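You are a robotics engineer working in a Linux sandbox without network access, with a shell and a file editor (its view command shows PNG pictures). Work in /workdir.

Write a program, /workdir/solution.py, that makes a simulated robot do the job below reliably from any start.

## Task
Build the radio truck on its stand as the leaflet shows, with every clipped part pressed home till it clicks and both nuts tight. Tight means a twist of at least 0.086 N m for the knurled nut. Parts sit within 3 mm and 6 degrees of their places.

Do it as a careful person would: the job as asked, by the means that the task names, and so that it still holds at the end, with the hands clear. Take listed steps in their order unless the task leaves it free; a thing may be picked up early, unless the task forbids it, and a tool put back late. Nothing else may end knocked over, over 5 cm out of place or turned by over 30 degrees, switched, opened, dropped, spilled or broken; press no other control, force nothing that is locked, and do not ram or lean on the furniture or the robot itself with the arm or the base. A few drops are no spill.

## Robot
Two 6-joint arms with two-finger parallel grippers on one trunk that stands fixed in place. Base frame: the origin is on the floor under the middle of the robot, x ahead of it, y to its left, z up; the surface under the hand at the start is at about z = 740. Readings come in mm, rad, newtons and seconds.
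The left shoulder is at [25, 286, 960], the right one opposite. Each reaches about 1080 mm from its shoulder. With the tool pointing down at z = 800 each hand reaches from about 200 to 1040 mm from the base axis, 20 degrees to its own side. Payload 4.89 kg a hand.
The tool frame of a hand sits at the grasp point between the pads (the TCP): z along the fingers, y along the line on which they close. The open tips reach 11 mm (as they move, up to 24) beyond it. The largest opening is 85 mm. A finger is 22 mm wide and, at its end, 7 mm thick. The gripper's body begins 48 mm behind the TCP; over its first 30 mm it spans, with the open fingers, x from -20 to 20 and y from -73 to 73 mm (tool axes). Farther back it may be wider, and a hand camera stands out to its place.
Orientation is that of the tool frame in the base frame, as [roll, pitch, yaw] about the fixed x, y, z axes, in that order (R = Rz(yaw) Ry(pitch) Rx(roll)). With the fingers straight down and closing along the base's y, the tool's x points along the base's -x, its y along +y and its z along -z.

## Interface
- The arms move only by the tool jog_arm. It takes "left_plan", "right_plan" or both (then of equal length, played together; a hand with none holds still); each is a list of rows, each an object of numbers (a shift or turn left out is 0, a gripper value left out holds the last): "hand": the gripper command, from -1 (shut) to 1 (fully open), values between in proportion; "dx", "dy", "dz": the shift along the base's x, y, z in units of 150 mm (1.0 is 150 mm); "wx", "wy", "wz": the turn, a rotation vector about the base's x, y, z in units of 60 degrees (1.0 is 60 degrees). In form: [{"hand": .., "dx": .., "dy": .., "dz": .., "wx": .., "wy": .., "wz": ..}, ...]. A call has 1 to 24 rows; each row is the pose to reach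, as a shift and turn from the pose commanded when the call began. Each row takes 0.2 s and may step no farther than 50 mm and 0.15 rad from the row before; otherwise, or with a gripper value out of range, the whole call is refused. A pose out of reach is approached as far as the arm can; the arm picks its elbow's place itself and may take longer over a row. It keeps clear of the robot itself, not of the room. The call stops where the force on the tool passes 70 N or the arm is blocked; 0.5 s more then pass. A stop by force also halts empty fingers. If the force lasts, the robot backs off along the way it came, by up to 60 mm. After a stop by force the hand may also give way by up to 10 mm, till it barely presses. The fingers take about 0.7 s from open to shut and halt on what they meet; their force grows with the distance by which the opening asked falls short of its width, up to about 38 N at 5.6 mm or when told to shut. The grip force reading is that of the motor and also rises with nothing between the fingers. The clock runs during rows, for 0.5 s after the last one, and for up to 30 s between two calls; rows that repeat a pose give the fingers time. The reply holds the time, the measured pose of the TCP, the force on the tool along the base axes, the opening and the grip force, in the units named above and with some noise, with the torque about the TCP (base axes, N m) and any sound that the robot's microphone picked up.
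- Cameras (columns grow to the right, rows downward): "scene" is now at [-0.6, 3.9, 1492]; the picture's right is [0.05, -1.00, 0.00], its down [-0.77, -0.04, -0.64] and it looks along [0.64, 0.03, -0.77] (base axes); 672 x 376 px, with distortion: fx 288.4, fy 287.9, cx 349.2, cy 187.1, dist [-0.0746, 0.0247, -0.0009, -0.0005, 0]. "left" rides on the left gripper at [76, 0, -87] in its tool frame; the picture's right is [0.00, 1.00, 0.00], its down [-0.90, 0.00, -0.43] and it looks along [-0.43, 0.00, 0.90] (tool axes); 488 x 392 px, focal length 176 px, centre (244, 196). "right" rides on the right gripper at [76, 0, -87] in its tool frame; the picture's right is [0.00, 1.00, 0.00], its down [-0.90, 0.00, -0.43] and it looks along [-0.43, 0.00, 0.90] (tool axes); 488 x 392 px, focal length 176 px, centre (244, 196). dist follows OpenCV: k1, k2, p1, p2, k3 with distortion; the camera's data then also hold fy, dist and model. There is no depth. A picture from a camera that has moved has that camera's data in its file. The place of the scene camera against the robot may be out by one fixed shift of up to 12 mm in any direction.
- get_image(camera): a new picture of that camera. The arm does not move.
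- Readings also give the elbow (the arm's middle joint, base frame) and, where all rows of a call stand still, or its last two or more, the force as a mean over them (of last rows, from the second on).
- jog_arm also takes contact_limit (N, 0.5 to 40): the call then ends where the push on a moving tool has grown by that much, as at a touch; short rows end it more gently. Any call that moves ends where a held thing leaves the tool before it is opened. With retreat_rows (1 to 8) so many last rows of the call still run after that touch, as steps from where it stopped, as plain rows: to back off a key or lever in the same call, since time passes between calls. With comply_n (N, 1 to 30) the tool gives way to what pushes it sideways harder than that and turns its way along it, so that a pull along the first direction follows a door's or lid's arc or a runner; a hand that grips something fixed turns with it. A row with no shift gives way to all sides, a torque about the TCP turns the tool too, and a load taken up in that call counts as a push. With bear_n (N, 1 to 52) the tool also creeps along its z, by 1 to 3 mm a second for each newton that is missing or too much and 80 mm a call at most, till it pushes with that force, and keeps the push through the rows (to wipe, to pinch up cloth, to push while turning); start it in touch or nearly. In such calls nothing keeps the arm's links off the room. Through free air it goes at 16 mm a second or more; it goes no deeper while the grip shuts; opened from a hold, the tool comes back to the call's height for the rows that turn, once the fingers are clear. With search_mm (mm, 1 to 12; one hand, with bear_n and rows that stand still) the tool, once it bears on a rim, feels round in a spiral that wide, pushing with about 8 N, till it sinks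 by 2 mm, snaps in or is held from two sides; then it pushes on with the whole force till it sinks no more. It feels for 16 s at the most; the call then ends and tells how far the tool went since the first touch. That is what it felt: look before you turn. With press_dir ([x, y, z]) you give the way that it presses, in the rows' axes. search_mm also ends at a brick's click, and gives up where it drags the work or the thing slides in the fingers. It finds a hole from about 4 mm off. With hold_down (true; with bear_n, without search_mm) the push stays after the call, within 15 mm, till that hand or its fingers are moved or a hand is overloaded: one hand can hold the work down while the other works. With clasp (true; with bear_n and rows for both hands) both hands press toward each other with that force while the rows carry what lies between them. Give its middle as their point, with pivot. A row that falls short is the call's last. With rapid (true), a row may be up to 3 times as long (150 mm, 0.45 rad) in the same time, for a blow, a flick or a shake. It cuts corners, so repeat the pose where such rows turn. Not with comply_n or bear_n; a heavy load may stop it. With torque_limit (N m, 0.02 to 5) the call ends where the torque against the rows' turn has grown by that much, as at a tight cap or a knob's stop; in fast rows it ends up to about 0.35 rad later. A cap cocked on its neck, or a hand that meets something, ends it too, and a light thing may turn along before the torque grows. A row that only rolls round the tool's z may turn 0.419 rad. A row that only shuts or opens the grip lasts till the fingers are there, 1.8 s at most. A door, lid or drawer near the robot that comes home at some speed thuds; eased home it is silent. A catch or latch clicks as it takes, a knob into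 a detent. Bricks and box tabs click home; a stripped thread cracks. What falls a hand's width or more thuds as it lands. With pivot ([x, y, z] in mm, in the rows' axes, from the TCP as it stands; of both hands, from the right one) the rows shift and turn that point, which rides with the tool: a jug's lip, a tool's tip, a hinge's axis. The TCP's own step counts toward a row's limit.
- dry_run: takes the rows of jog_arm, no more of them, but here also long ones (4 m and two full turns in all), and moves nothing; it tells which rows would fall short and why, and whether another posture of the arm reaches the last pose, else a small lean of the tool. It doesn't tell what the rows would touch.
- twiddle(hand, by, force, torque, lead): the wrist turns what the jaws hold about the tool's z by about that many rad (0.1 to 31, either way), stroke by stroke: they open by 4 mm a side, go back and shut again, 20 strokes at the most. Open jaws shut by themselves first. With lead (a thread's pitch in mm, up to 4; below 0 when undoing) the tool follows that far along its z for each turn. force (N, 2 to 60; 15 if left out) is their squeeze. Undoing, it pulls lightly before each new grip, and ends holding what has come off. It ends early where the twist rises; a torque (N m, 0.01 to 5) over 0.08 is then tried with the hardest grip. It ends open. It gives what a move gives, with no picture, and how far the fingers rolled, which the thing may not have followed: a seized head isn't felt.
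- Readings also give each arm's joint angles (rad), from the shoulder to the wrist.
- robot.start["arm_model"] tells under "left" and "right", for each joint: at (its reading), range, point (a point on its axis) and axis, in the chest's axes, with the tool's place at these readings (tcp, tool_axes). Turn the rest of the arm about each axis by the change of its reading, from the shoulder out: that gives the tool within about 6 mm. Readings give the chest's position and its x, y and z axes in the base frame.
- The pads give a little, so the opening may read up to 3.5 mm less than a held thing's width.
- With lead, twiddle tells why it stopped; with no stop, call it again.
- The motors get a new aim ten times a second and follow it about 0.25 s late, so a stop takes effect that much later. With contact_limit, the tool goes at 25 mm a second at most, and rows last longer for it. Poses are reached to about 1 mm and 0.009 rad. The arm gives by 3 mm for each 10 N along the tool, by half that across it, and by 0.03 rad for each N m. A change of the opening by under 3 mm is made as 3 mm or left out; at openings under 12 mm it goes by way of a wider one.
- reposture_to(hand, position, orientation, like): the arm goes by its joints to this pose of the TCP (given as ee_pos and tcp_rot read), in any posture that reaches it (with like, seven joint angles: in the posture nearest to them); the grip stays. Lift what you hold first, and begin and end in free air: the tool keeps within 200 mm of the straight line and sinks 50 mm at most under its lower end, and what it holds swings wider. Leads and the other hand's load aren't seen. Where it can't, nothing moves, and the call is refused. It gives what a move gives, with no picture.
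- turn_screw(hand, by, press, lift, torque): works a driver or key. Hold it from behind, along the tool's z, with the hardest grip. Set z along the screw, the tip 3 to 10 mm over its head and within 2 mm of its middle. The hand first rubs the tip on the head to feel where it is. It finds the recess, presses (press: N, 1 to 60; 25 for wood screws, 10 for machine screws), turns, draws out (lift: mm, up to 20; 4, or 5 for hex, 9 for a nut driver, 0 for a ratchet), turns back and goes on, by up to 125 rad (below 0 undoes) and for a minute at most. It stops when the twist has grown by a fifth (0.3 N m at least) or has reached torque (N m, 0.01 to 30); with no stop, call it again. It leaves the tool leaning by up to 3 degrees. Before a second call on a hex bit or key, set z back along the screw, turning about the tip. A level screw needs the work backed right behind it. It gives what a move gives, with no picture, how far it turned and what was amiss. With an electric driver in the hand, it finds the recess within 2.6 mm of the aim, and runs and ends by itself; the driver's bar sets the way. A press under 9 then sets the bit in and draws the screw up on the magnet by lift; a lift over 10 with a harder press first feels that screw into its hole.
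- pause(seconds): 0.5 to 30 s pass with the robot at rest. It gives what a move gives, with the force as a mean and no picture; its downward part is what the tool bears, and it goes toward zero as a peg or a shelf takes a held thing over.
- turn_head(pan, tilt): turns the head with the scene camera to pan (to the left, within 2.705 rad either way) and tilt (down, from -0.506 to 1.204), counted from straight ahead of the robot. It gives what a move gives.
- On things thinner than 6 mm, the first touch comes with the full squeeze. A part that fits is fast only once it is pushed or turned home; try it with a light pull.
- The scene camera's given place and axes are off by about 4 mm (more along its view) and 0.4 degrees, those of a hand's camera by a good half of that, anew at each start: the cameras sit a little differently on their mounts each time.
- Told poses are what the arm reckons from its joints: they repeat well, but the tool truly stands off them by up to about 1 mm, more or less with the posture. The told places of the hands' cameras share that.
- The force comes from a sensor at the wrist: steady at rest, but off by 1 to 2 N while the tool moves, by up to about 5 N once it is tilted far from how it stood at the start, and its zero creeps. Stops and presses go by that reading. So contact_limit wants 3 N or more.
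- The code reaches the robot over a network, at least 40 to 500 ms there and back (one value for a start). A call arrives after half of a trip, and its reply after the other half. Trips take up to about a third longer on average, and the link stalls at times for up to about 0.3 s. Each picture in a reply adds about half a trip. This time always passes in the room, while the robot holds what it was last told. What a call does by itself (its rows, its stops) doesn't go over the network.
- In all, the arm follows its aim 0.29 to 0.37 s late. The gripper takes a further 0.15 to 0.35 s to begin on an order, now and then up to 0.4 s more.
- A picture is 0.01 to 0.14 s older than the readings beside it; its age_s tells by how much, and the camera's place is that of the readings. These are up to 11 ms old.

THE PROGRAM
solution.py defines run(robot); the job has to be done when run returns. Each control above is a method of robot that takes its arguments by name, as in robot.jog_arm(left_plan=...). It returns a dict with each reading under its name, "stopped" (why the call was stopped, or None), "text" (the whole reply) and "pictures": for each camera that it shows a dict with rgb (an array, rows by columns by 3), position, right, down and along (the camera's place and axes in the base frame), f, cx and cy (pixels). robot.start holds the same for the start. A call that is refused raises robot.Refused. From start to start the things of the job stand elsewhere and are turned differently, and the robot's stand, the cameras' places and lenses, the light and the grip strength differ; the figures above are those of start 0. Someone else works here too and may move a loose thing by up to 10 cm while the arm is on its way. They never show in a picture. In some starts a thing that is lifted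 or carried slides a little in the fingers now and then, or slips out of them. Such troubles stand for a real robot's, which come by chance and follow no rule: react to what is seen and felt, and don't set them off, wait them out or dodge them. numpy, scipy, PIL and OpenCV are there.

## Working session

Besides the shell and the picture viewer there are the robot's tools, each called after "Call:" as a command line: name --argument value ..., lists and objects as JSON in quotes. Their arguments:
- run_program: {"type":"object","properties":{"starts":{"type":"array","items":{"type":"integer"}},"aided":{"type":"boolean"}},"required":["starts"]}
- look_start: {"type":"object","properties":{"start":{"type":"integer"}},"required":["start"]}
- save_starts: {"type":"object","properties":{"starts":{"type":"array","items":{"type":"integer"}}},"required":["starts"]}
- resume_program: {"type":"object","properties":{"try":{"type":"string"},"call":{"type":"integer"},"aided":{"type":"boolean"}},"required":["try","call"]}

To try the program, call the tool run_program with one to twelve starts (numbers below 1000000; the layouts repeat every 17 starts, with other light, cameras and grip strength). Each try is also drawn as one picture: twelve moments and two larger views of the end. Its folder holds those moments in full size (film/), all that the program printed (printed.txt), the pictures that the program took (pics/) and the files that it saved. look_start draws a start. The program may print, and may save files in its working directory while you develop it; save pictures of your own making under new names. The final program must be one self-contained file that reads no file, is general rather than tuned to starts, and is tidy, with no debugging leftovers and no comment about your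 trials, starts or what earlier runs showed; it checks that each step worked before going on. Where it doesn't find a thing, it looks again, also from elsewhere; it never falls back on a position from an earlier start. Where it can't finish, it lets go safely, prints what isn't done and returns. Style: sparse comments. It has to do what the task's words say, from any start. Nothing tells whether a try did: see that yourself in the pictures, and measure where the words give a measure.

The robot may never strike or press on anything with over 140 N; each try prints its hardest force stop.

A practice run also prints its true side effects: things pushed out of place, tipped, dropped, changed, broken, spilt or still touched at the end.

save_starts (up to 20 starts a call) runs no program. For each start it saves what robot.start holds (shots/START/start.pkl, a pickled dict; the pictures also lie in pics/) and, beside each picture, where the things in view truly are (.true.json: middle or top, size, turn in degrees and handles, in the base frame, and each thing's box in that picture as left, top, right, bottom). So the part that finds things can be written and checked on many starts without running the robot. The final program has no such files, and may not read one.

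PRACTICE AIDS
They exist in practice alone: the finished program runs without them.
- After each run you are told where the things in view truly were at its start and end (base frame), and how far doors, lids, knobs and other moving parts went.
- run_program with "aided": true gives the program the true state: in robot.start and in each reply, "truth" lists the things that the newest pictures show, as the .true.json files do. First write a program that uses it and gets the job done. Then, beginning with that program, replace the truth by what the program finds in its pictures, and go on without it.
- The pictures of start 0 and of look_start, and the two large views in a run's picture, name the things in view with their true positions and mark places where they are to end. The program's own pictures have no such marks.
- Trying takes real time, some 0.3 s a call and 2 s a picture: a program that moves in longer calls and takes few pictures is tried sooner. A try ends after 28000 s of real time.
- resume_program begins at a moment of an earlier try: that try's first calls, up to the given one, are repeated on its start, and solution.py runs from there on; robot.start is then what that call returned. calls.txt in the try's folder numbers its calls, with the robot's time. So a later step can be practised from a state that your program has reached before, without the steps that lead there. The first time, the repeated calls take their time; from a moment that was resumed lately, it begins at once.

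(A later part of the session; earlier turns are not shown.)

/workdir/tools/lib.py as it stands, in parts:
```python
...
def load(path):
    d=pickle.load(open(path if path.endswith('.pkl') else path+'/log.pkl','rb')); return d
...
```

View /workdir/runs/049_start227/film.png

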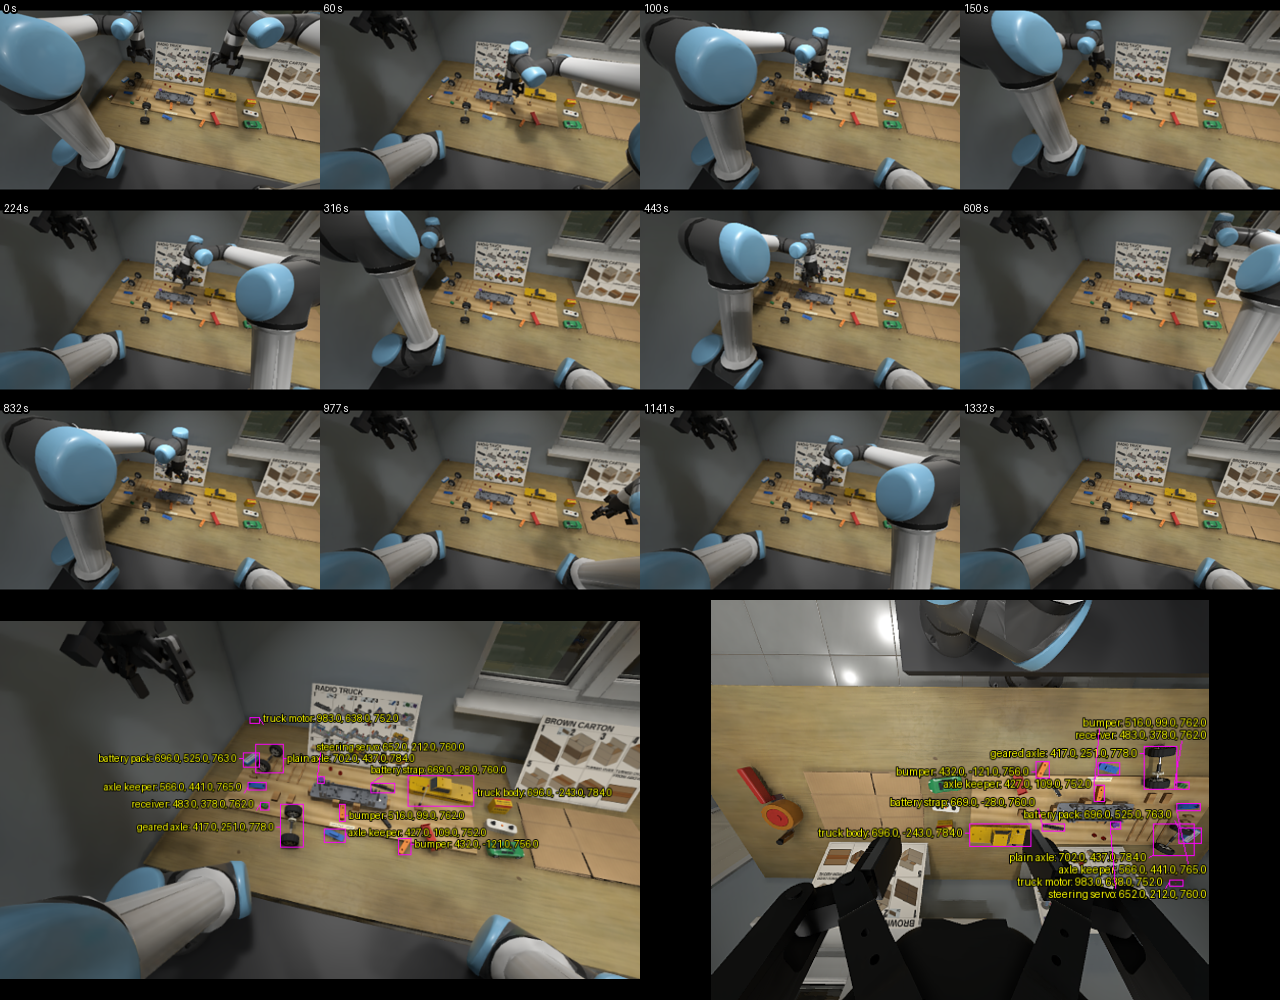

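```bash
cd /workdir; cp solution.py /tmp/solution_049.py; cp -r src /tmp/src_049; sed -n '95,125p' runs/049_start227/calls.txt | tr '\n' ';'; ls runs/049_start227/pics | wc -l; ls runs/049_start227/pics | sed -n '55,80p' | xargs; grep -h "!! TROUBLE.*slipped" runs/04[0-7]_*/notes.txt | sed 's/.*the \(.*\) has.*/\1/' | sort | uniq -c
```

```text
95 156.3 s dry_run;96 158.4 s jog_arm;97 158.7 s get_image;98 159.2 s dry_run;99 161.3 s jog_arm;100 161.7 s get_image;101 180.3 s dry_run;102 183.2 s jog_arm;103 183.5 s get_image;104 184.0 s dry_run;105 187.0 s jog_arm;106 187.3 s get_image;107 187.8 s dry_run;108 190.7 s jog_arm;109 191.0 s get_image;110 198.2 s jog_arm;111 198.5 s dry_run;112 201.2 s jog_arm;113 201.5 s get_image;114 203.1 s jog_arm;115 205.6 s jog_arm;116 208.0 s jog_arm;117 209.3 s jog_arm;118 209.8 s dry_run;119 211.8 s jog_arm;120 212.9 s jog_arm;121 215.0 s jog_arm;122 215.4 s dry_run;123 218.4 s jog_arm;124 218.7 s dry_run;125 223.7 s jog_arm;560
094_left.json 094_left.png 097_left.json 097_left.png 100_left.json 100_left.png 104_left.json 104_left.png 107_left.json 107_left.png 110_left.json 110_left.png 114_left.json 114_left.png 117_left.json 117_left.png 121_left.json 121_left.png 124_left.json 124_left.png 128_left.json 128_left.png 133_left.json 133_left.png 147_right.json 147_right.png
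      1 aerial
      1 battery
      2 body
      2 geared axle
      1 keeper
      5 motor
      1 nut
      1 plain axle
      3 receiver
      1 servo
      3 spoiler
```

```bash
cd /workdir; tools/py - <<'E'
import cv2,glob,numpy as np,json
ims=[]
for s in range(224,236):
    if s==227: continue
    f=sorted(glob.glob(f'runs/049_start{s}/film/*.png'))[-1]
    im=cv2.imread(f); print(s,f,im.shape)
    hsv=cv2.cvtColor(im,cv2.COLOR_BGR2HSV); m=((hsv[...,0]>18)&(hsv[...,0]<32)&(hsv[...,1]>190)&(hsv[...,2]>70)).astype(np.float32)
    m=cv2.GaussianBlur(m,(0,0),10); y,x=np.unravel_index(m.argmax(),m.shape)
    c=cv2.getRectSubPix(im,(150,110),(float(x),float(y))); c=cv2.resize(c,None,fx=3,fy=3,interpolation=cv2.INTER_CUBIC)
    cv2.putText(c,str(s),(4,18),0,.7,(0,0,255),2); ims.append(c)
ims.append(ims[0]*0)
cv2.imwrite('v/a.png',np.vstack([np.hstack(ims[i:i+4]) for i in range(0,12,4)]))
E
```

```text
224 runs/049_start224/film/11_1932s.png (400, 640, 3)
225 runs/049_start225/film/11_2363s.png (400, 640, 3)
226 runs/049_start226/film/11_2223s.png (400, 640, 3)
228 runs/049_start228/film/11_2115s.png (400, 640, 3)
229 runs/049_start229/film/11_1945s.png (400, 640, 3)
230 runs/049_start230/film/11_2304s.png (400, 640, 3)
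231 runs/049_start231/film/11_2042s.png (400, 640, 3)
232 runs/049_start232/film/11_2100s.png (400, 640, 3)
233 runs/049_start233/film/11_2079s.png (400, 640, 3)
234 runs/049_start234/film/11_2262s.png (400, 640, 3)
235 runs/049_start235/film/11_2143s.png (400, 640, 3)
```

View /workdir/v/a.png

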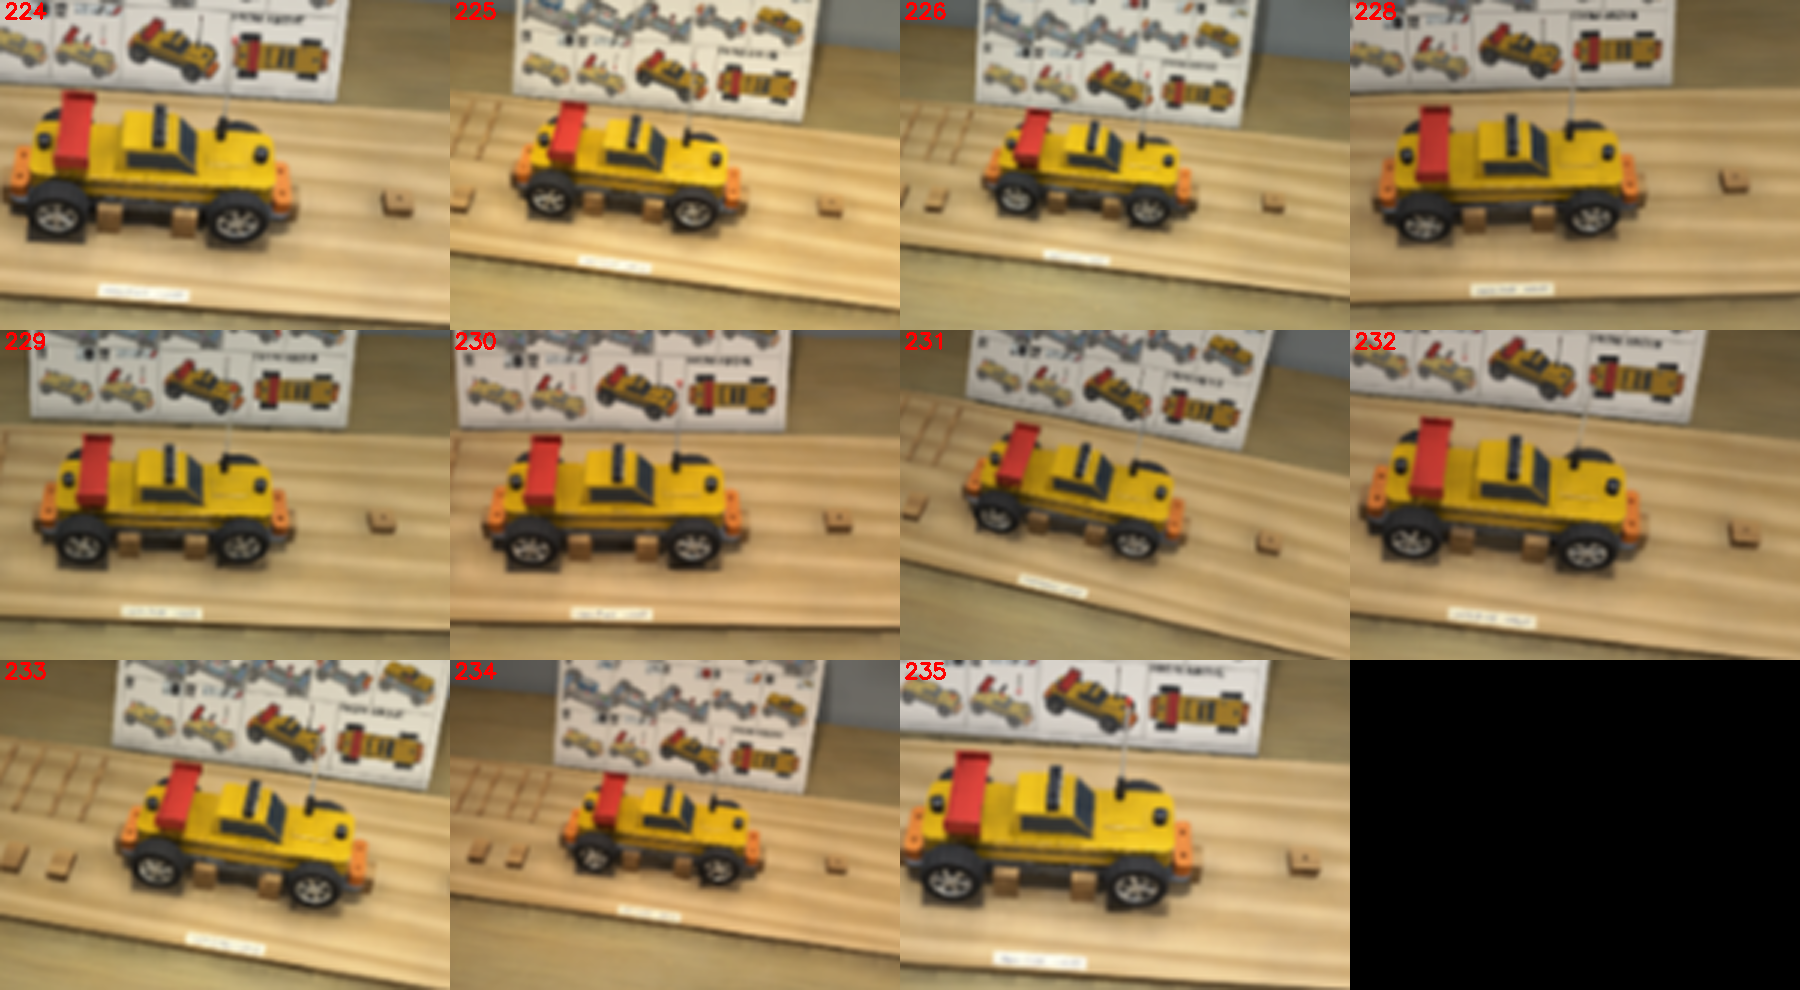

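```bash
cd /workdir; cat runs/049_start229/pics/$(ls runs/049_start229/pics | grep json | tail -1) | head -c 500; echo; tools/py - <<'E'
import cv2,glob,numpy as np,json,os
T={224:(683,-10),225:(733,90),226:(733,90),228:(583,-10),229:(633,-10),230:(683,40),231:(583,90),232:(583,-10),233:(683,90),234:(733,90),235:(633,40)}
ims=[]
for s,(x,y) in T.items():
    fs=sorted(glob.glob(f'runs/049_start{s}/pics/*.json'),key=lambda f:int(os.path.basename(f).split('_')[0])); best=None
    for f in fs[40:]:
        j=json.load(open(f))
        if 'scene' in f: continue
        o=np.array(j['position']); R=np.array([j['right'],j['down'],j['along']])
        if np.hypot(o[0]-x,o[1]-y)>120: continue
        X,Y=np.meshgrid(np.arange(-150,150,.5),np.arange(70,-70,-.5)); P=(np.stack([x+Y,y-X,np.full_like(X,800)],-1)-o)@R.T
        q=(np.array([j['cx'],j['cy']])+j['f']*P[...,:2]/P[...,2:].clip(1)).astype(np.float32)
        im=cv2.remap(cv2.imread(f[:-4]+'png'),q,None,cv2.INTER_CUBIC)
        hsv=cv2.cvtColor(im,cv2.COLOR_BGR2HSV); yel=((hsv[...,0]>18)&(hsv[...,0]<32)&(hsv[...,1]>170)&(hsv[...,2]>50))[90:190,150:450].mean()
        if yel>.25 and int(os.path.basename(f).split('_')[0])>600: break
        best=im
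    best=np.clip(255*(best/max(30,np.percentile(best,99)))**.7,0,255).astype(np.uint8); cv2.putText(best,str(s),(4,18),0,.7,(0,0,255),2); ims.append(best)
ims.append(ims[0]*0)
cv2.imwrite('v/a.png',np.vstack([np.hstack(ims[i:i+3]) for i in range(0,12,3)]))
E
```

```text
{"position": [418.6, -373.6, 906.5], "right": [-0.6559, 0.7548, 0.0017], "down": [0.6829, 0.5925, 0.4272], "along": [0.3215, 0.2814, -0.9041], "f": 175.7, "cx": 244.0, "cy": 196.0, "age_s": 0.034}
```

View /workdir/v/a.png

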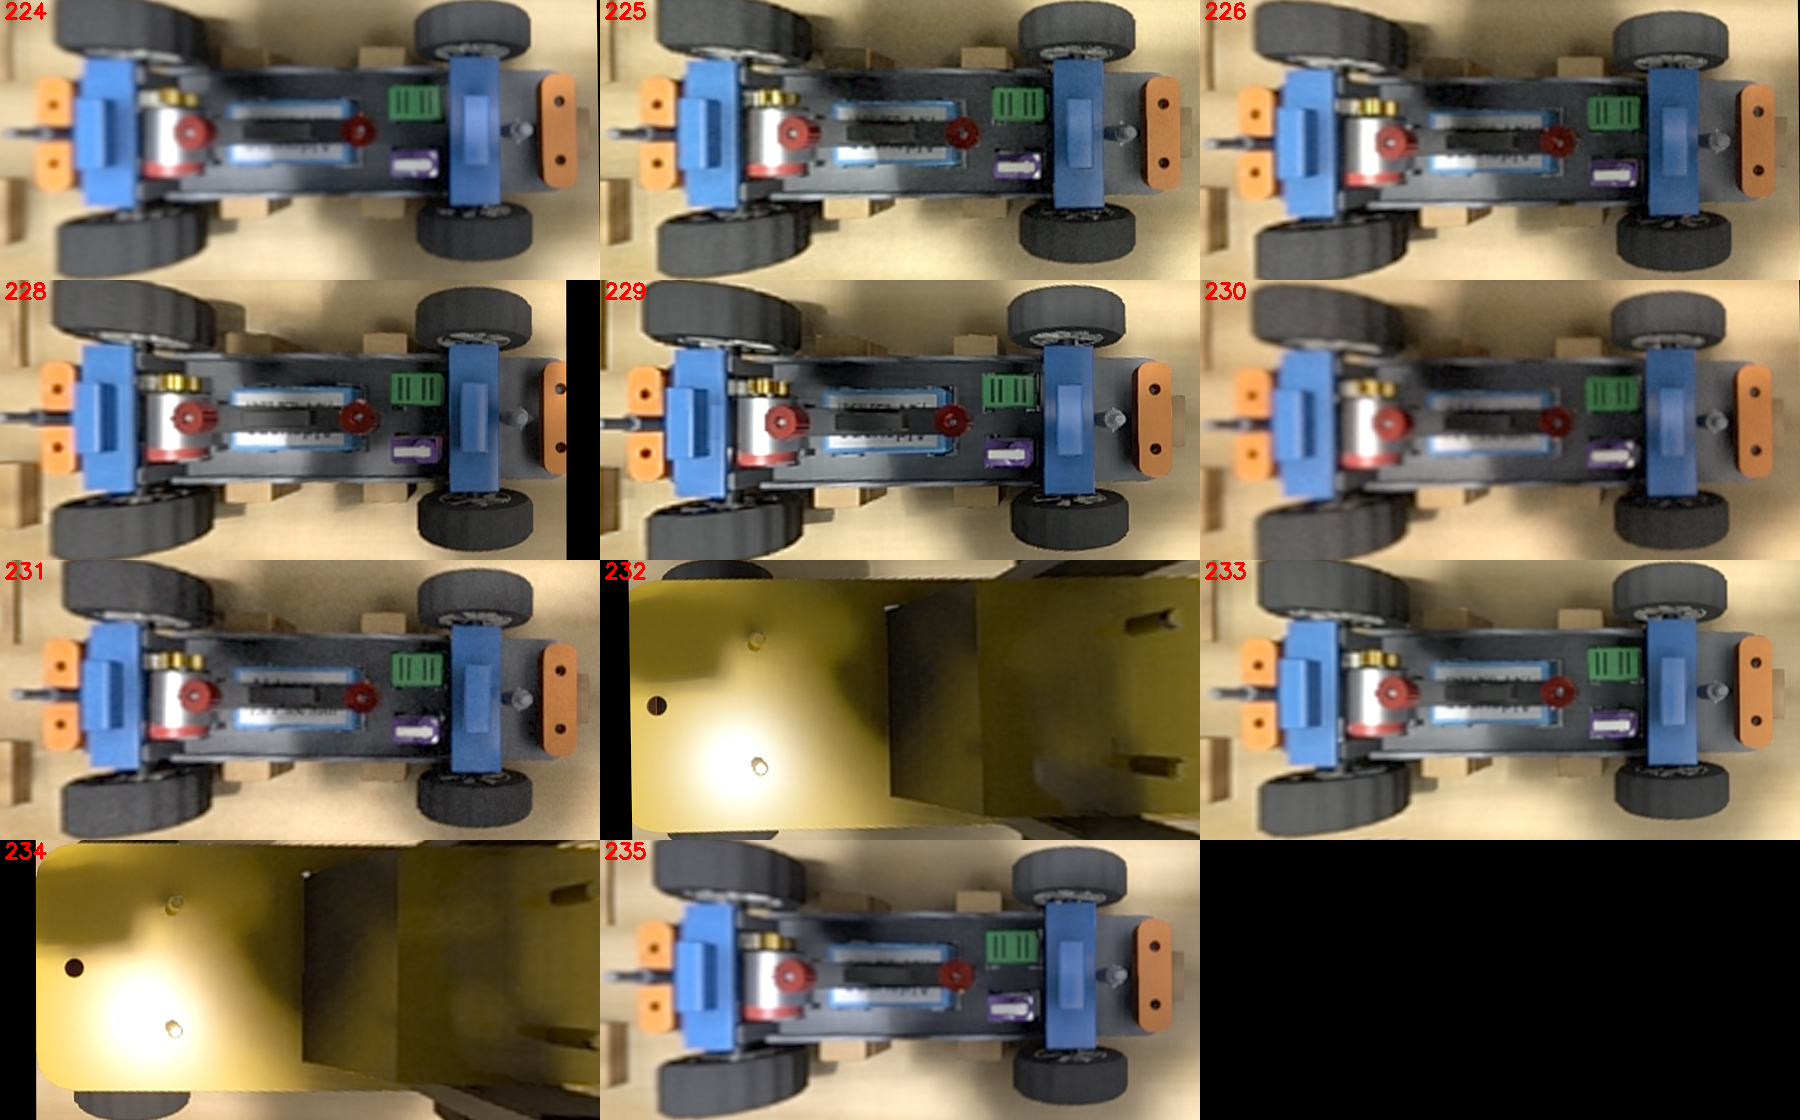

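```bash
cd /workdir; cmp solution.py /tmp/solution_049.py && echo same; tools/py - <<'E'
import cv2,glob,numpy as np,json,os
s,x,y=234,733,90; ims=[]
fs=sorted(glob.glob(f'runs/049_start{s}/pics/*.json'),key=lambda f:int(os.path.basename(f).split('_')[0]))
for f in fs:
    n=int(os.path.basename(f).split('_')[0]); j=json.load(open(f))
    o=np.array(j['position']); R=np.array([j['right'],j['down'],j['along']])
    if n<740 or np.hypot(o[0]-x,o[1]-y)>120: continue
    X,Y=np.meshgrid(np.arange(-150,150,.5),np.arange(70,-70,-.5)); P=(np.stack([x+Y,y-X,np.full_like(X,800)],-1)-o)@R.T
    q=(np.array([j['cx'],j['cy']])+j['f']*P[...,:2]/P[...,2:].clip(1)).astype(np.float32)
    im=cv2.remap(cv2.imread(f[:-4]+'png'),q,None,cv2.INTER_CUBIC); im=np.clip(255*(im/max(30,np.percentile(im,99)))**.7,0,255).astype(np.uint8); cv2.putText(im,str(n),(4,18),0,.7,(0,0,255),2); ims.append(im)
cv2.imwrite('v/a.png',np.hstack(ims[:3]))
E
```

```text
same
```

View /workdir/v/a.png

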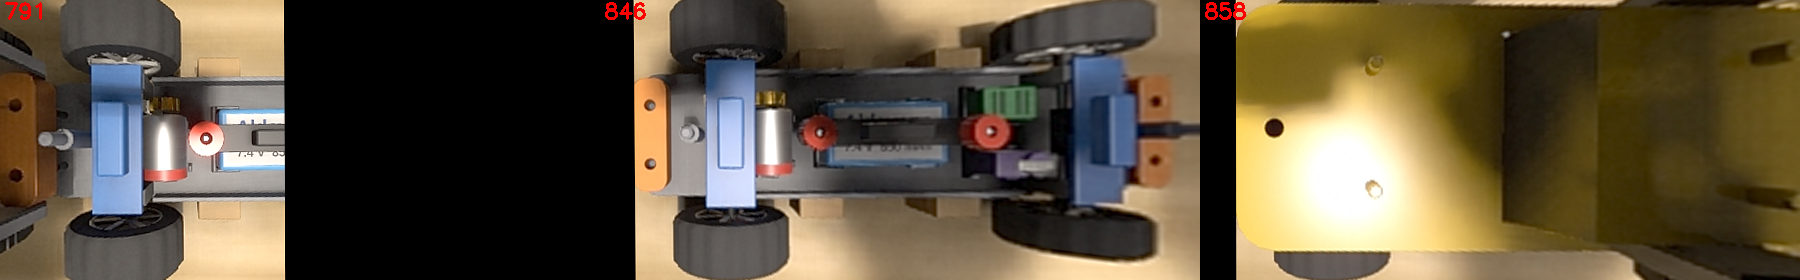

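Call:
run_program --starts '[236,237,238,239,240,70001,70004,70007,412346,412349,865432,865437]'

```text
start 236: the program ran to its end; ended at 2350 s after 1035 calls; force stops 0; side effects: none; picture: runs/050_start236/film.png
truly, at the start (base frame, mm): geared axle middle [725.0, 215.0, 784.0], turned -90.0 degrees; plain axle middle [566.0, 248.0, 784.0], turned 70.0 degrees; battery pack middle [599.0, 487.0, 749.0], turned 155.0 degrees; battery strap middle [718.0, 77.0, 760.0], turned 59.0 degrees; truck body middle [743.0, -315.0, 784.0], turned -90.0 degrees; truck motor middle [539.0, 139.0, 766.0], turned 123.0 degrees; axle keeper middle [489.0, 341.0, 759.0], turned -88.0 degrees; axle keeper middle [781.0, 381.0, 766.0], turned 21.0 degrees; steering servo middle [513.0, 69.0, 760.0], turned -99.0 degrees; receiver middle [635.0, 353.0, 762.0], turned -115.0 degrees; knurled nut middle [488.0, 4.0, 746.0], turned 153.0 degrees; knurled nut middle [679.0, -299.0, 760.0], turned -140.0 degrees; bumper middle [533.0, -438.0, 762.0], turned 162.0 degrees; bumper middle [826.0, -301.0, 756.0], turned -58.0 degrees; post stopper middle [584.0, -8.0, 761.0], turned 61.0 degrees; post stopper middle [512.0, -355.0, 761.0], turned 97.0 degrees
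truly, at the end (base frame, mm): geared axle middle [632.0, 78.0, 794.0], turned -89.0 degrees; plain axle middle [634.0, -95.0, 794.0], turned -89.0 degrees; battery pack middle [633.0, -2.0, 790.0], turned -89.0 degrees; battery strap middle [633.0, -2.0, 806.0], turned -89.0 degrees; truck body middle [633.0, -10.0, 831.0], turned -90.0 degrees; truck motor middle [633.0, 58.0, 794.0], turned -90.0 degrees; axle keeper middle [633.0, 78.0, 809.0], turned 90.0 degrees; axle keeper middle [634.0, -95.0, 809.0], turned -90.0 degrees; steering servo middle [617.0, -65.0, 796.0], turned -90.0 degrees; receiver middle [648.0, -65.0, 789.0], turned 90.0 degrees; knurled nut middle [633.0, 37.0, 809.0], turned 40.0 degrees; knurled nut middle [633.0, -41.0, 809.0], turned -172.0 degrees; bumper middle [634.0, -139.0, 789.0], turned -90.0 degrees; bumper middle [633.0, 119.0, 789.0], turned 90.0 degrees; post stopper middle [633.0, 96.0, 832.0], turned 24.0 degrees; spoiler middle [632.0, 66.0, 842.0], turned -90.0 degrees
The truck is built.

start 237: the program ran to its end; ended at 2477 s after 1094 calls; force stops 0; side effects: none; picture: runs/050_start237/film.png
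truly, at the start (base frame, mm): geared axle middle [788.0, 351.0, 784.0], turned 151.0 degrees; plain axle middle [445.0, 358.0, 770.0], turned 168.0 degrees; battery pack middle [726.0, 484.0, 763.0], turned 121.0 degrees; battery strap middle [796.0, 58.0, 760.0], turned -96.0 degrees; truck body middle [819.0, -319.0, 783.0], turned 126.0 degrees; truck motor middle [652.0, 516.0, 752.0], turned -67.0 degrees; axle keeper middle [510.0, 93.0, 759.0], turned 64.0 degrees; axle keeper middle [581.0, 513.0, 750.0], turned -92.0 degrees; steering servo middle [555.0, 354.0, 760.0], turned -149.0 degrees; receiver middle [726.0, 88.0, 762.0], turned -99.0 degrees; knurled nut middle [793.0, -119.0, 760.0], turned -45.0 degrees; knurled nut middle [507.0, 16.0, 760.0], turned 57.0 degrees; bumper middle [542.0, -361.0, 762.0], turned -57.0 degrees; bumper middle [594.0, -237.0, 762.0], turned 88.0 degrees; post stopper middle [640.0, -136.0, 761.0], turned -173.0 degrees; post stopper middle [776.0, 177.0, 761.0], turned -118.0 degrees
truly, at the end (base frame, mm): geared axle middle [632.0, 128.0, 794.0], turned -89.0 degrees; plain axle middle [634.0, -45.0, 794.0], turned 90.0 degrees; truck body middle [633.0, 39.0, 831.0], turned -89.0 degrees; bumper middle [632.0, 169.0, 789.0], turned 91.0 degrees; bumper middle [634.0, -89.0, 789.0], turned 91.0 degrees; post stopper middle [632.0, 146.0, 832.0], turned 165.0 degrees; post stopper middle [634.0, -64.0, 832.0], turned -141.0 degrees; spoiler middle [632.0, 115.0, 842.0], turned -89.0 degrees; lamp bar middle [633.0, 35.0, 861.0], turned -89.0 degrees; aerial tube middle [661.0, -26.0, 888.0], turned -17.0 degrees
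Fitting the geared axle: the receiver has been moved.
The truck is built.

start 238: the program ran to its end; ended at 1903 s after 935 calls; force stops 0; side effects: none; picture: runs/050_start238/film.png
truly, at the start (base frame, mm): geared axle middle [643.0, 257.0, 784.0], turned -7.0 degrees; plain axle middle [546.0, 477.0, 778.0], turned -17.0 degrees; battery pack middle [450.0, 255.0, 762.0], turned 134.0 degrees; battery strap middle [750.0, 391.0, 760.0], turned -97.0 degrees; truck body middle [783.0, -307.0, 780.0], turned -119.0 degrees; truck motor middle [472.0, 368.0, 766.0], turned 88.0 degrees; axle keeper middle [499.0, 95.0, 766.0], turned 31.0 degrees; axle keeper middle [467.0, 470.0, 759.0], turned 171.0 degrees; steering servo middle [427.0, 333.0, 755.0], turned 109.0 degrees; receiver middle [429.0, 75.0, 748.0], turned 174.0 degrees; knurled nut middle [406.0, -38.0, 746.0], turned 69.0 degrees; knurled nut middle [639.0, -17.0, 760.0], turned 81.0 degrees; bumper middle [559.0, -204.0, 762.0], turned 159.0 degrees; bumper middle [449.0, -282.0, 760.0], turned -71.0 degrees; post stopper middle [640.0, -230.0, 761.0], turned 103.0 degrees; post stopper middle [495.0, -32.0, 761.0], turned 117.0 degrees
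truly, at the end (base frame, mm): geared axle middle [583.0, 128.0, 794.0], turned -90.0 degrees; plain axle middle [584.0, -45.0, 794.0], turned -89.0 degrees; battery pack middle [583.0, 49.0, 790.0], turned 90.0 degrees; battery strap middle [583.0, 48.0, 806.0], turned 90.0 degrees; truck body middle [583.0, 40.0, 831.0], turned -90.0 degrees; truck motor middle [583.0, 108.0, 794.0], turned -90.0 degrees; axle keeper middle [583.0, -45.0, 809.0], turned -90.0 degrees; axle keeper middle [583.0, 128.0, 809.0], turned 90.0 degrees; receiver middle [598.0, -15.0, 789.0], turned 90.0 degrees; knurled nut middle [583.0, 9.0, 809.0], turned 66.0 degrees; bumper middle [583.0, -89.0, 789.0], turned 90.0 degrees; bumper middle [583.0, 169.0, 789.0], turned 90.0 degrees; post stopper middle [583.0, -64.0, 832.0], turned 44.0 degrees; post stopper middle [583.0, 146.0, 832.0], turned 87.0 degrees; spoiler middle [583.0, 116.0, 842.0], turned -90.0 degrees; lamp bar middle [583.0, 36.0, 861.0], turned -90.0 degrees
The truck is built.

start 239: the program ran to its end; ended at 2267 s after 1060 calls; force stops 0; side effects: none; picture: runs/050_start239/film.png
truly, at the start (base frame, mm): geared axle middle [725.0, 215.0, 784.0], turned -90.0 degrees; plain axle middle [815.0, 315.0, 778.0], turned 109.0 degrees; battery pack middle [461.0, 206.0, 749.0], turned -15.0 degrees; battery strap middle [735.0, -126.0, 760.0], turned -53.0 degrees; truck body middle [816.0, -340.0, 783.0], turned 136.0 degrees; truck motor middle [531.0, 364.0, 766.0], turned -42.0 degrees; axle keeper middle [469.0, -25.0, 752.0], turned -46.0 degrees; axle keeper middle [597.0, 427.0, 759.0], turned -164.0 degrees; steering servo middle [466.0, 277.0, 746.0], turned -147.0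 degrees; receiver middle [545.0, 16.0, 762.0], turned -95.0 degrees; knurled nut middle [458.0, 156.0, 746.0], turned 66.0 degrees; knurled nut middle [672.0, -309.0, 760.0], turned 179.0 degrees; bumper middle [487.0, -257.0, 748.0], turned 3.0 degrees; bumper middle [541.0, -409.0, 762.0], turned 6.0 degrees; post stopper middle [560.0, 107.0, 761.0], turned 151.0 degrees; post stopper middle [675.0, 132.0, 761.0], turned -37.0 degrees
truly, at the end (base frame, mm): geared axle middle [632.0, 78.0, 794.0], turned -90.0 degrees; plain axle middle [633.0, -95.0, 794.0], turned 90.0 degrees; truck body middle [633.0, -10.0, 831.0], turned -90.0 degrees; bumper middle [633.0, -139.0, 789.0], turned 90.0 degrees; bumper middle [633.0, 119.0, 789.0], turned 90.0 degrees; post stopper middle [633.0, 96.0, 832.0], turned 75.0 degrees; post stopper middle [633.0, -114.0, 832.0], turned 64.0 degrees; spoiler middle [632.0, 66.0, 842.0], turned -90.0 degrees; lamp bar middle [633.0, -14.0, 861.0], turned -90.0 degrees; aerial tube middle [660.0, -76.0, 888.0], turned 24.0 degrees
The truck is built.

start 240: the program ran to its end; ended at 2218 s after 982 calls; force stops 0; side effects: none; picture: runs/050_start240/film.png
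truly, at the start (base frame, mm): geared axle middle [450.0, 191.0, 770.0], turned -166.0 degrees; plain axle middle [725.0, 300.0, 784.0], turned -90.0 degrees; battery pack middle [477.0, 384.0, 756.0], turned 49.0 degrees; battery strap middle [545.0, 30.0, 760.0], turned 58.0 degrees; truck body middle [743.0, -315.0, 784.0], turned -90.0 degrees; truck motor middle [750.0, 372.0, 766.0], turned 170.0 degrees; axle keeper middle [675.0, 440.0, 759.0], turned 130.0 degrees; axle keeper middle [587.0, 200.0, 766.0], turned 165.0 degrees; steering servo middle [501.0, 457.0, 746.0], turned -9.0 degrees; receiver middle [546.0, 464.0, 753.0], turned 161.0 degrees; knurled nut middle [543.0, 145.0, 760.0], turned 79.0 degrees; knurled nut middle [576.0, -252.0, 760.0], turned -41.0 degrees; bumper middle [477.0, 7.0, 748.0], turned -37.0 degrees; bumper middle [479.0, -88.0, 749.0], turned 65.0 degrees; post stopper middle [792.0, -66.0, 761.0], turned 94.0 degrees; post stopper middle [678.0, -313.0, 761.0], turned 129.0 degrees
truly, at the end (base frame, mm): geared axle middle [632.0, 78.0, 794.0], turned -89.0 degrees; plain axle middle [634.0, -95.0, 794.0], turned 91.0 degrees; battery pack middle [633.0, -2.0, 790.0], turned -90.0 degrees; battery strap middle [633.0, -3.0, 806.0], turned -90.0 degrees; truck body middle [633.0, -10.0, 831.0], turned -90.0 degrees; truck motor middle [633.0, 58.0, 794.0], turned -90.0 degrees; axle keeper middle [633.0, 78.0, 809.0], turned 90.0 degrees; steering servo middle [617.0, -65.0, 796.0], turned -89.0 degrees; knurled nut middle [633.0, 37.0, 809.0], turned -36.0 degrees; bumper middle [633.0, 119.0, 789.0], turned -89.0 degrees; bumper middle [634.0, -139.0, 789.0], turned -90.0 degrees; spoiler middle [633.0, 66.0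, 842.0], turned -89.0 degrees; lamp bar middle [633.0, -14.0, 861.0], turned -90.0 degrees; aerial tube middle [660.0, -76.0, 888.0], turned -19.0 degrees
The truck is built.

start 70001: the program ran to its end; ended at 2768 s after 1130 calls; force stops 0; side effects: none; picture: runs/050_start70001/film.png
truly, at the start (base frame, mm): geared axle middle [757.0, 412.0, 784.0], turned -6.0 degrees; plain axle middle [789.0, 196.0, 784.0], turned 175.0 degrees; battery pack middle [764.0, 527.0, 763.0], turned -77.0 degrees; battery strap middle [560.0, 73.0, 760.0], turned -107.0 degrees; truck body middle [793.0, -215.0, 784.0], turned -90.0 degrees; truck motor middle [501.0, 234.0, 752.0], turned -32.0 degrees; axle keeper middle [498.0, 52.0, 752.0], turned 168.0 degrees; axle keeper middle [582.0, 520.0, 766.0], turned -67.0 degrees; steering servo middle [711.0, 553.0, 751.0], turned -178.0 degrees; receiver middle [542.0, 169.0, 748.0], turned -99.0 degrees; knurled nut middle [636.0, 172.0, 760.0], turned 161.0 degrees; knurled nut middle [611.0, -5.0, 760.0], turned -12.0 degrees; bumper middle [666.0, -236.0, 762.0], turned 140.0 degrees; bumper middle [799.0, 53.0, 762.0], turned 33.0 degrees; post stopper middle [632.0, -45.0, 761.0], turned -127.0 degrees; post stopper middle [673.0, -160.0, 761.0], turned 144.0 degrees
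truly, at the end (base frame, mm): geared axle middle [682.0, 179.0, 794.0], turned -90.0 degrees; plain axle middle [684.0, 5.0, 794.0], turned 90.0 degrees; truck body middle [683.0, 90.0, 831.0], turned -90.0 degrees; bumper middle [683.0, 220.0, 789.0], turned -90.0 degrees; bumper middle [683.0, -38.0, 789.0], turned 90.0 degrees; spoiler middle [683.0, 166.0, 842.0], turned -90.0 degrees; lamp bar middle [683.0, 86.0, 861.0], turned -90.0 degrees; aerial tube middle [710.0, 24.0, 888.0], turned -161.0 degrees
Fitting the body: the body has slipped in the fingers.
The truck is built.

start 70004: the program ran to its end; ended at 2586 s after 1127 calls; force stops 0; side effects: none; picture: runs/050_start70004/film.png
truly, at the start (base frame, mm): geared axle middle [725.0, 215.0, 784.0], turned -90.0 degrees; plain axle middle [566.0, 248.0, 784.0], turned 70.0 degrees; battery pack middle [599.0, 487.0, 749.0], turned 155.0 degrees; battery strap middle [718.0, 77.0, 760.0], turned 59.0 degrees; truck body middle [743.0, -315.0, 784.0], turned -90.0 degrees; truck motor middle [539.0, 139.0, 766.0], turned 123.0 degrees; axle keeper middle [489.0, 341.0, 759.0], turned -88.0 degrees; axle keeper middle [781.0, 381.0, 766.0], turned 21.0 degrees; steering servo middle [513.0, 69.0, 760.0], turned -99.0 degrees; receiver middle [635.0, 353.0, 762.0], turned -115.0 degrees; knurled nut middle [488.0, 4.0, 746.0], turned 153.0 degrees; knurled nut middle [679.0, -299.0, 760.0], turned -140.0 degrees; bumper middle [533.0, -438.0, 762.0], turned 162.0 degrees; bumper middle [827.0, -301.0, 756.0], turned -58.0 degrees; post stopper middle [584.0, -8.0, 761.0], turned 61.0 degrees; post stopper middle [512.0, -355.0, 761.0], turned 97.0 degrees
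truly, at the end (base frame, mm): geared axle middle [634.0, 78.0, 794.0], turned -90.0 degrees; plain axle middle [632.0, -95.0, 794.0], turned -90.0 degrees; truck body middle [633.0, -10.0, 831.0], turned -90.0 degrees; bumper middle [634.0, 119.0, 789.0], turned -90.0 degrees; bumper middle [632.0, -139.0, 789.0], turned 90.0 degrees; post stopper middle [634.0, 96.0, 832.0], turned 109.0 degrees; spoiler middle [634.0, 66.0, 842.0], turned -91.0 degrees; lamp bar middle [633.0, -14.0, 861.0], turned -91.0 degrees; aerial tube middle [660.0, -76.0, 888.0], turned -54.0 degrees
Fitting the keeper: the keeper has been moved.
Fitting the battery: the battery has slipped in the fingers.
The truck is built.

start 70007: the program ran to its end; ended at 2417 s after 1013 calls; force stops 0; side effects: none; picture: runs/050_start70007/film.png
truly, at the start (base frame, mm): geared axle middle [725.0, 215.0, 784.0], turned -90.0 degrees; plain axle middle [815.0, 314.0, 778.0], turned 109.0 degrees; battery pack middle [461.0, 206.0, 749.0], turned -16.0 degrees; battery strap middle [735.0, -126.0, 760.0], turned -53.0 degrees; truck body middle [816.0, -341.0, 783.0], turned 136.0 degrees; truck motor middle [531.0, 364.0, 766.0], turned -42.0 degrees; axle keeper middle [469.0, -25.0, 752.0], turned -46.0 degrees; axle keeper middle [597.0, 427.0, 759.0], turned -164.0 degrees; steering servo middle [466.0, 277.0, 746.0], turned -147.0 degrees; receiver middle [545.0, 16.0, 762.0], turned -95.0 degrees; knurled nut middle [458.0, 156.0, 746.0], turned 66.0 degrees; knurled nut middle [672.0, -309.0, 760.0], turned 179.0 degrees; bumper middle [487.0, -257.0, 748.0], turned 3.0 degrees; bumper middle [541.0, -409.0, 762.0], turned 6.0 degrees; post stopper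 middle [560.0, 107.0, 761.0], turned 151.0 degrees; post stopper middle [675.0, 132.0, 761.0], turned -37.0 degrees
truly, at the end (base frame, mm): geared axle middle [633.0, 78.0, 794.0], turned -89.0 degrees; plain axle middle [634.0, -95.0, 794.0], turned 90.0 degrees; truck body middle [634.0, -10.0, 831.0], turned -90.0 degrees; bumper middle [632.0, 119.0, 789.0], turned 90.0 degrees; bumper middle [634.0, -139.0, 789.0], turned 91.0 degrees; post stopper middle [633.0, 96.0, 832.0], turned 171.0 degrees; post stopper middle [634.0, -114.0, 832.0], turned -48.0 degrees; spoiler middle [633.0, 66.0, 842.0], turned -90.0 degrees; lamp bar middle [634.0, -14.0, 861.0], turned -91.0 degrees; aerial tube middle [661.0, -76.0, 888.0], turned -42.0 degrees
Fitting the plain axle: the strap has been moved.
The truck is built.

start 412346: the program ran to its end; ended at 2674 s after 1344 calls; force stops 0; side effects: none; picture: runs/050_start412346/film.png
truly, at the start (base frame, mm): geared axle middle [675.0, 215.0, 784.0], turned -90.0 degrees; plain axle middle [541.0, 468.0, 778.0], turned 141.0 degrees; battery pack middle [689.0, 382.0, 763.0], turned -84.0 degrees; battery strap middle [688.0, 113.0, 760.0], turned -170.0 degrees; truck body middle [776.0, -345.0, 782.0], turned 47.0 degrees; truck motor middle [780.0, 282.0, 752.0], turned -104.0 degrees; axle keeper middle [428.0, 115.0, 759.0], turned -76.0 degrees; axle keeper middle [399.0, 182.0, 752.0], turned 116.0 degrees; steering servo middle [655.0, 470.0, 746.0], turned -146.0 degrees; receiver middle [483.0, 345.0, 762.0], turned -100.0 degrees; knurled nut middle [348.0, -27.0, 746.0], turned -177.0 degrees; knurled nut middle [478.0, 175.0, 760.0], turned 83.0 degrees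; bumper middle [415.0, -104.0, 748.0], turned -109.0 degrees; bumper middle [434.0, -362.0, 748.0], turned 28.0 degrees; post stopper middle [417.0, -152.0, 747.0], turned 38.0 degrees; post stopper middle [468.0, -301.0, 761.0], turned 49.0 degrees
truly, at the end (base frame, mm): geared axle middle [582.0, 78.0, 794.0], turned -89.0 degrees; plain axle middle [583.0, -95.0, 794.0], turned 91.0 degrees; battery pack middle [583.0, -2.0, 790.0], turned 90.0 degrees; battery strap middle [584.0, -2.0, 806.0], turned 90.0 degrees; truck body middle [583.0, -9.0, 831.0], turned -90.0 degrees; truck motor middle [584.0, 58.0, 794.0], turned -90.0 degrees; axle keeper middle [583.0, -95.0, 809.0], turned -90.0 degrees; axle keeper middle [583.0, 78.0, 809.0], turned 90.0 degrees; steering servo middle [567.0, -65.0, 796.0], turned -90.0 degrees; receiver middle [598.0, -65.0, 789.0], turned 90.0 degrees; knurled nut middle [583.0, 37.0, 809.0], turned -148.0 degrees; knurled nut middle [583.0, -41.0, 809.0], turned -16.0 degrees; bumper middle [583.0, 119.0, 789.0], turned 90.0 degrees; bumper middle [583.0, -139.0, 789.0], turned 90.0 degrees; post stopper middle [583.0, 96.0, 832.0], turned 55.0 degrees; post stopper middle [583.0, -114.0, 832.0], turned 79.0 degrees
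Fitting the receiver: the receiver has slipped in the fingers.
Fitting the battery: the battery has slipped in the fingers.
Fitting the strap: the strap has been moved.
The truck is built.

start 412349: the program ran to its end; ended at 2334 s after 1036 calls; force stops 0; side effects: none; picture: runs/050_start412349/film.png
truly, at the start (base frame, mm): geared axle middle [725.0, 265.0, 784.0], turned -90.0 degrees; plain axle middle [771.0, 393.0, 784.0], turned 41.0 degrees; battery pack middle [482.0, 448.0, 749.0], turned 88.0 degrees; battery strap middle [567.0, -61.0, 760.0], turned 91.0 degrees; truck body middle [743.0, -265.0, 784.0], turned -90.0 degrees; truck motor middle [633.0, 414.0, 766.0], turned 167.0 degrees; axle keeper middle [444.0, 219.0, 750.0], turned 141.0 degrees; axle keeper middle [754.0, 189.0, 766.0], turned 91.0 degrees; steering servo middle [493.0, 302.0, 751.0], turned 108.0 degrees; receiver middle [475.0, 109.0, 748.0], turned 27.0 degrees; knurled nut middle [695.0, 212.0, 760.0], turned 156.0 degrees; knurled nut middle [767.0, 127.0, 760.0], turned -130.0 degrees; bumper middle [480.0, 33.0, 755.0], turned -50.0 degrees; bumper middle [710.0, -14.0, 762.0], turned -129.0 degrees; post stopper middle [498.0, -99.0, 747.0], turned 93.0 degrees; post stopper middle [788.0, -2.0, 761.0], turned -32.0 degrees
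truly, at the end (base frame, mm): geared axle middle [633.0, 128.0, 794.0], turned -89.0 degrees; plain axle middle [633.0, -45.0, 794.0], turned -90.0 degrees; battery pack middle [633.0, 48.0, 790.0], turned 90.0 degrees; battery strap middle [633.0, 47.0, 806.0], turned -90.0 degrees; truck body middle [633.0, 40.0, 831.0], turned -90.0 degrees; axle keeper middle [634.0, -45.0, 809.0], turned 90.0 degrees; steering servo middle [617.0, -15.0, 796.0], turned -90.0 degrees; receiver middle [648.0, -15.0, 789.0], turned -90.0 degrees; knurled nut middle [633.0, 9.0, 809.0], turned 41.0 degrees; bumper middle [634.0, -89.0, 789.0], turned -90.0 degrees; bumper middle [633.0, 169.0, 789.0], turned 90.0 degrees; post stopper middle [634.0, -64.0, 832.0], turned -57.0 degrees; post stopper middle [633.0, 146.0, 832.0], turned -19.0 degrees; spoiler middle [633.0, 116.0, 842.0], turned -90.0 degrees; lamp bar middle [633.0, 36.0, 861.0], turned -90.0 degrees; aerial tube middle [660.0, -26.0, 888.0], turned -9.0 degrees
Fitting the body: the body has been moved.
Fitting the stopper: the stopper has been moved.
The truck is built.

start 865432: the program ran to its end; ended at 2318 s after 1189 calls; force stops 0; side effects: none; picture: runs/050_start865432/film.png
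truly, at the start (base frame, mm): geared axle middle [825.0, 315.0, 784.0], turned -90.0 degrees; plain axle middle [825.0, 400.0, 784.0], turned -90.0 degrees; battery pack middle [553.0, 410.0, 749.0], turned 27.0 degrees; battery strap middle [807.0, 210.0, 760.0], turned 121.0 degrees; truck body middle [922.0, -247.0, 783.0], turned 38.0 degrees; truck motor middle [752.0, 510.0, 766.0], turned -34.0 degrees; axle keeper middle [842.0, 487.0, 766.0], turned 133.0 degrees; axle keeper middle [615.0, 298.0, 766.0], turned 15.0 degrees; steering servo middle [677.0, 485.0, 760.0], turned -19.0 degrees; receiver middle [655.0, 555.0, 748.0], turned -70.0 degrees; knurled nut middle [696.0, 319.0, 760.0], turned 110.0 degrees; knurled nut middle [518.0, 97.0, 746.0], turned 136.0 degrees; bumper middle [553.0, -103.0, 748.0], turned -32.0 degrees; bumper middle [590.0, 116.0, 756.0], turned 136.0 degrees; post stopper middle [653.0, 232.0, 761.0], turned -129.0 degrees; post stopper middle [666.0, 122.0, 761.0], turned -59.0 degrees
truly, at the end (base frame, mm): geared axle middle [733.0, 178.0, 794.0], turned -89.0 degrees; plain axle middle [734.0, 5.0, 794.0], turned 91.0 degrees; truck body middle [733.0, 90.0, 831.0], turned -90.0 degrees; bumper middle [732.0, 219.0, 789.0], turned -90.0 degrees; bumper middle [734.0, -39.0, 789.0], turned 90.0 degrees; post stopper middle [734.0, -14.0, 832.0], turned -126.0 degrees; spoiler middle [732.0, 166.0, 842.0], turned -89.0 degrees; lamp bar middle [733.0, 86.0, 861.0], turned -89.0 degrees; aerial tube middle [761.0, 24.0, 888.0], turned -26.0 degrees
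Fitting the keeper: the fingers did not close on the keeper.
Fitting the servo: the servo has slipped in the fingers.
Fitting the servo: the servo has slipped in the fingers.
The truck is built.

start 865437: the program ran to its end; ended at 2465 s after 1243 calls; force stops 0; side effects: none; picture: runs/050_start865437/film.png
truly, at the start (base frame, mm): geared axle middle [725.0, 215.0, 784.0], turned -90.0 degrees; plain axle middle [815.0, 314.0, 778.0], turned 109.0 degrees; battery pack middle [461.0, 206.0, 749.0], turned -16.0 degrees; battery strap middle [735.0, -126.0, 760.0], turned -53.0 degrees; truck body middle [816.0, -341.0, 783.0], turned 136.0 degrees; truck motor middle [531.0, 364.0, 766.0], turned -42.0 degrees; axle keeper middle [469.0, -25.0, 752.0], turned -46.0 degrees; axle keeper middle [597.0, 427.0, 759.0], turned -164.0 degrees; steering servo middle [466.0, 277.0, 746.0], turned -147.0 degrees; receiver middle [545.0, 16.0, 762.0], turned -95.0 degrees; knurled nut middle [458.0, 156.0, 746.0], turned 66.0 degrees; knurled nut middle [672.0, -309.0, 760.0], turned 179.0 degrees; bumper middle [487.0, -257.0, 748.0], turned 3.0 degrees; bumper middle [541.0, -409.0, 762.0], turned 6.0 degrees; post stopper middle [560.0, 107.0, 761.0], turned 151.0 degrees; spoiler middle [641.0, -389.0, 771.0], turned 158.0 degrees
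truly, at the end (base frame, mm): geared axle middle [633.0, 78.0, 794.0], turned -89.0 degrees; plain axle middle [633.0, -94.0, 794.0], turned 90.0 degrees; truck body middle [633.0, -10.0, 831.0], turned -90.0 degrees; bumper middle [633.0, -139.0, 789.0], turned 90.0 degrees; bumper middle [633.0, 119.0, 789.0], turned 90.0 degrees; post stopper middle [633.0, 96.0, 832.0], turned 105.0 degrees; post stopper middle [633.0, -114.0, 832.0], turned 70.0 degrees; spoiler middle [633.0, 66.0, 842.0], turned -90.0 degrees; lamp bar middle [633.0, -14.0, 861.0], turned -91.0 degrees; aerial tube middle [661.0, -75.0, 888.0], turned 24.0 degrees
Fitting the motor: the motor has been moved.
Fitting the motor: the motor has slipped in the fingers.
The truck is built.
```

```bash
cd /workdir; cmp solution.py /tmp/solution_049.py && echo same; tools/py - <<'E'
import cv2,glob,numpy as np,json,os
T={236:(633,-10),237:(633,40),238:(583,40),239:(633,-10),240:(633,-10),70001:(683,90),70004:(633,-10),70007:(633,-10),412346:(583,-10),412349:(633,40),865432:(733,90),865437:(633,-10)}
ims=[]
for s,(x,y) in T.items():
    im=cv2.imread(sorted(glob.glob(f'runs/050_start{s}/film/*.png'))[-1])
    hsv=cv2.cvtColor(im,cv2.COLOR_BGR2HSV); m=((hsv[...,0]>18)&(hsv[...,0]<32)&(hsv[...,1]>190)&(hsv[...,2]>70)).astype(np.float32)
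    m=cv2.GaussianBlur(m,(0,0),10); v,u=np.unravel_index(m.argmax(),m.shape)
    c=cv2.resize(cv2.getRectSubPix(im,(150,90),(float(u),float(v))),None,fx=3,fy=3,interpolation=cv2.INTER_CUBIC); cv2.putText(c,str(s),(4,18),0,.7,(0,0,255),2)
    fs=sorted(glob.glob(f'runs/050_start{s}/pics/*.json'),key=lambda f:int(os.path.basename(f).split('_')[0])); best=None
    for f in fs[40:]:
        j=json.load(open(f)); o=np.array(j['position']); R=np.array([j['right'],j['down'],j['along']])
        if 'scene' in f or np.hypot(o[0]-x,o[1]-y)>120: continue
        X,Y=np.meshgrid(np.arange(-150,150,2/3),np.arange(70,-70,-2/3)); P=(np.stack([x+Y,y-X,np.full_like(X,800)],-1)-o)@R.T
        q=(np.array([j['cx'],j['cy']])+j['f']*P[...,:2]/P[...,2:].clip(1)).astype(np.float32)
        w=cv2.remap(cv2.imread(f[:-4]+'png'),q,None,cv2.INTER_CUBIC); h=cv2.cvtColor(w,cv2.COLOR_BGR2HSV)
        blue=(h[...,0]>98)&(h[...,0]<118)&(h[...,1]>110)
        if blue[60:150,40:130].mean()>.1 and blue[60:150,320:410].mean()>.1: best=w
    best=np.clip(255*(best/max(30,np.percentile(best,99)))**.7,0,255).astype(np.uint8)
    ims.append(np.vstack([c,best[:,:450]]))
cv2.imwrite('v/a.png',np.vstack([np.hstack(ims[i:i+4]) for i in range(0,12,4)]))
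E
cat runs/049_*/printed.txt runs/050_*/printed.txt | grep -c slipped; grep -l slipped runs/049_*/printed.txt runs/050_*/printed.txt | wc -l
```

```text
same
9
7
```

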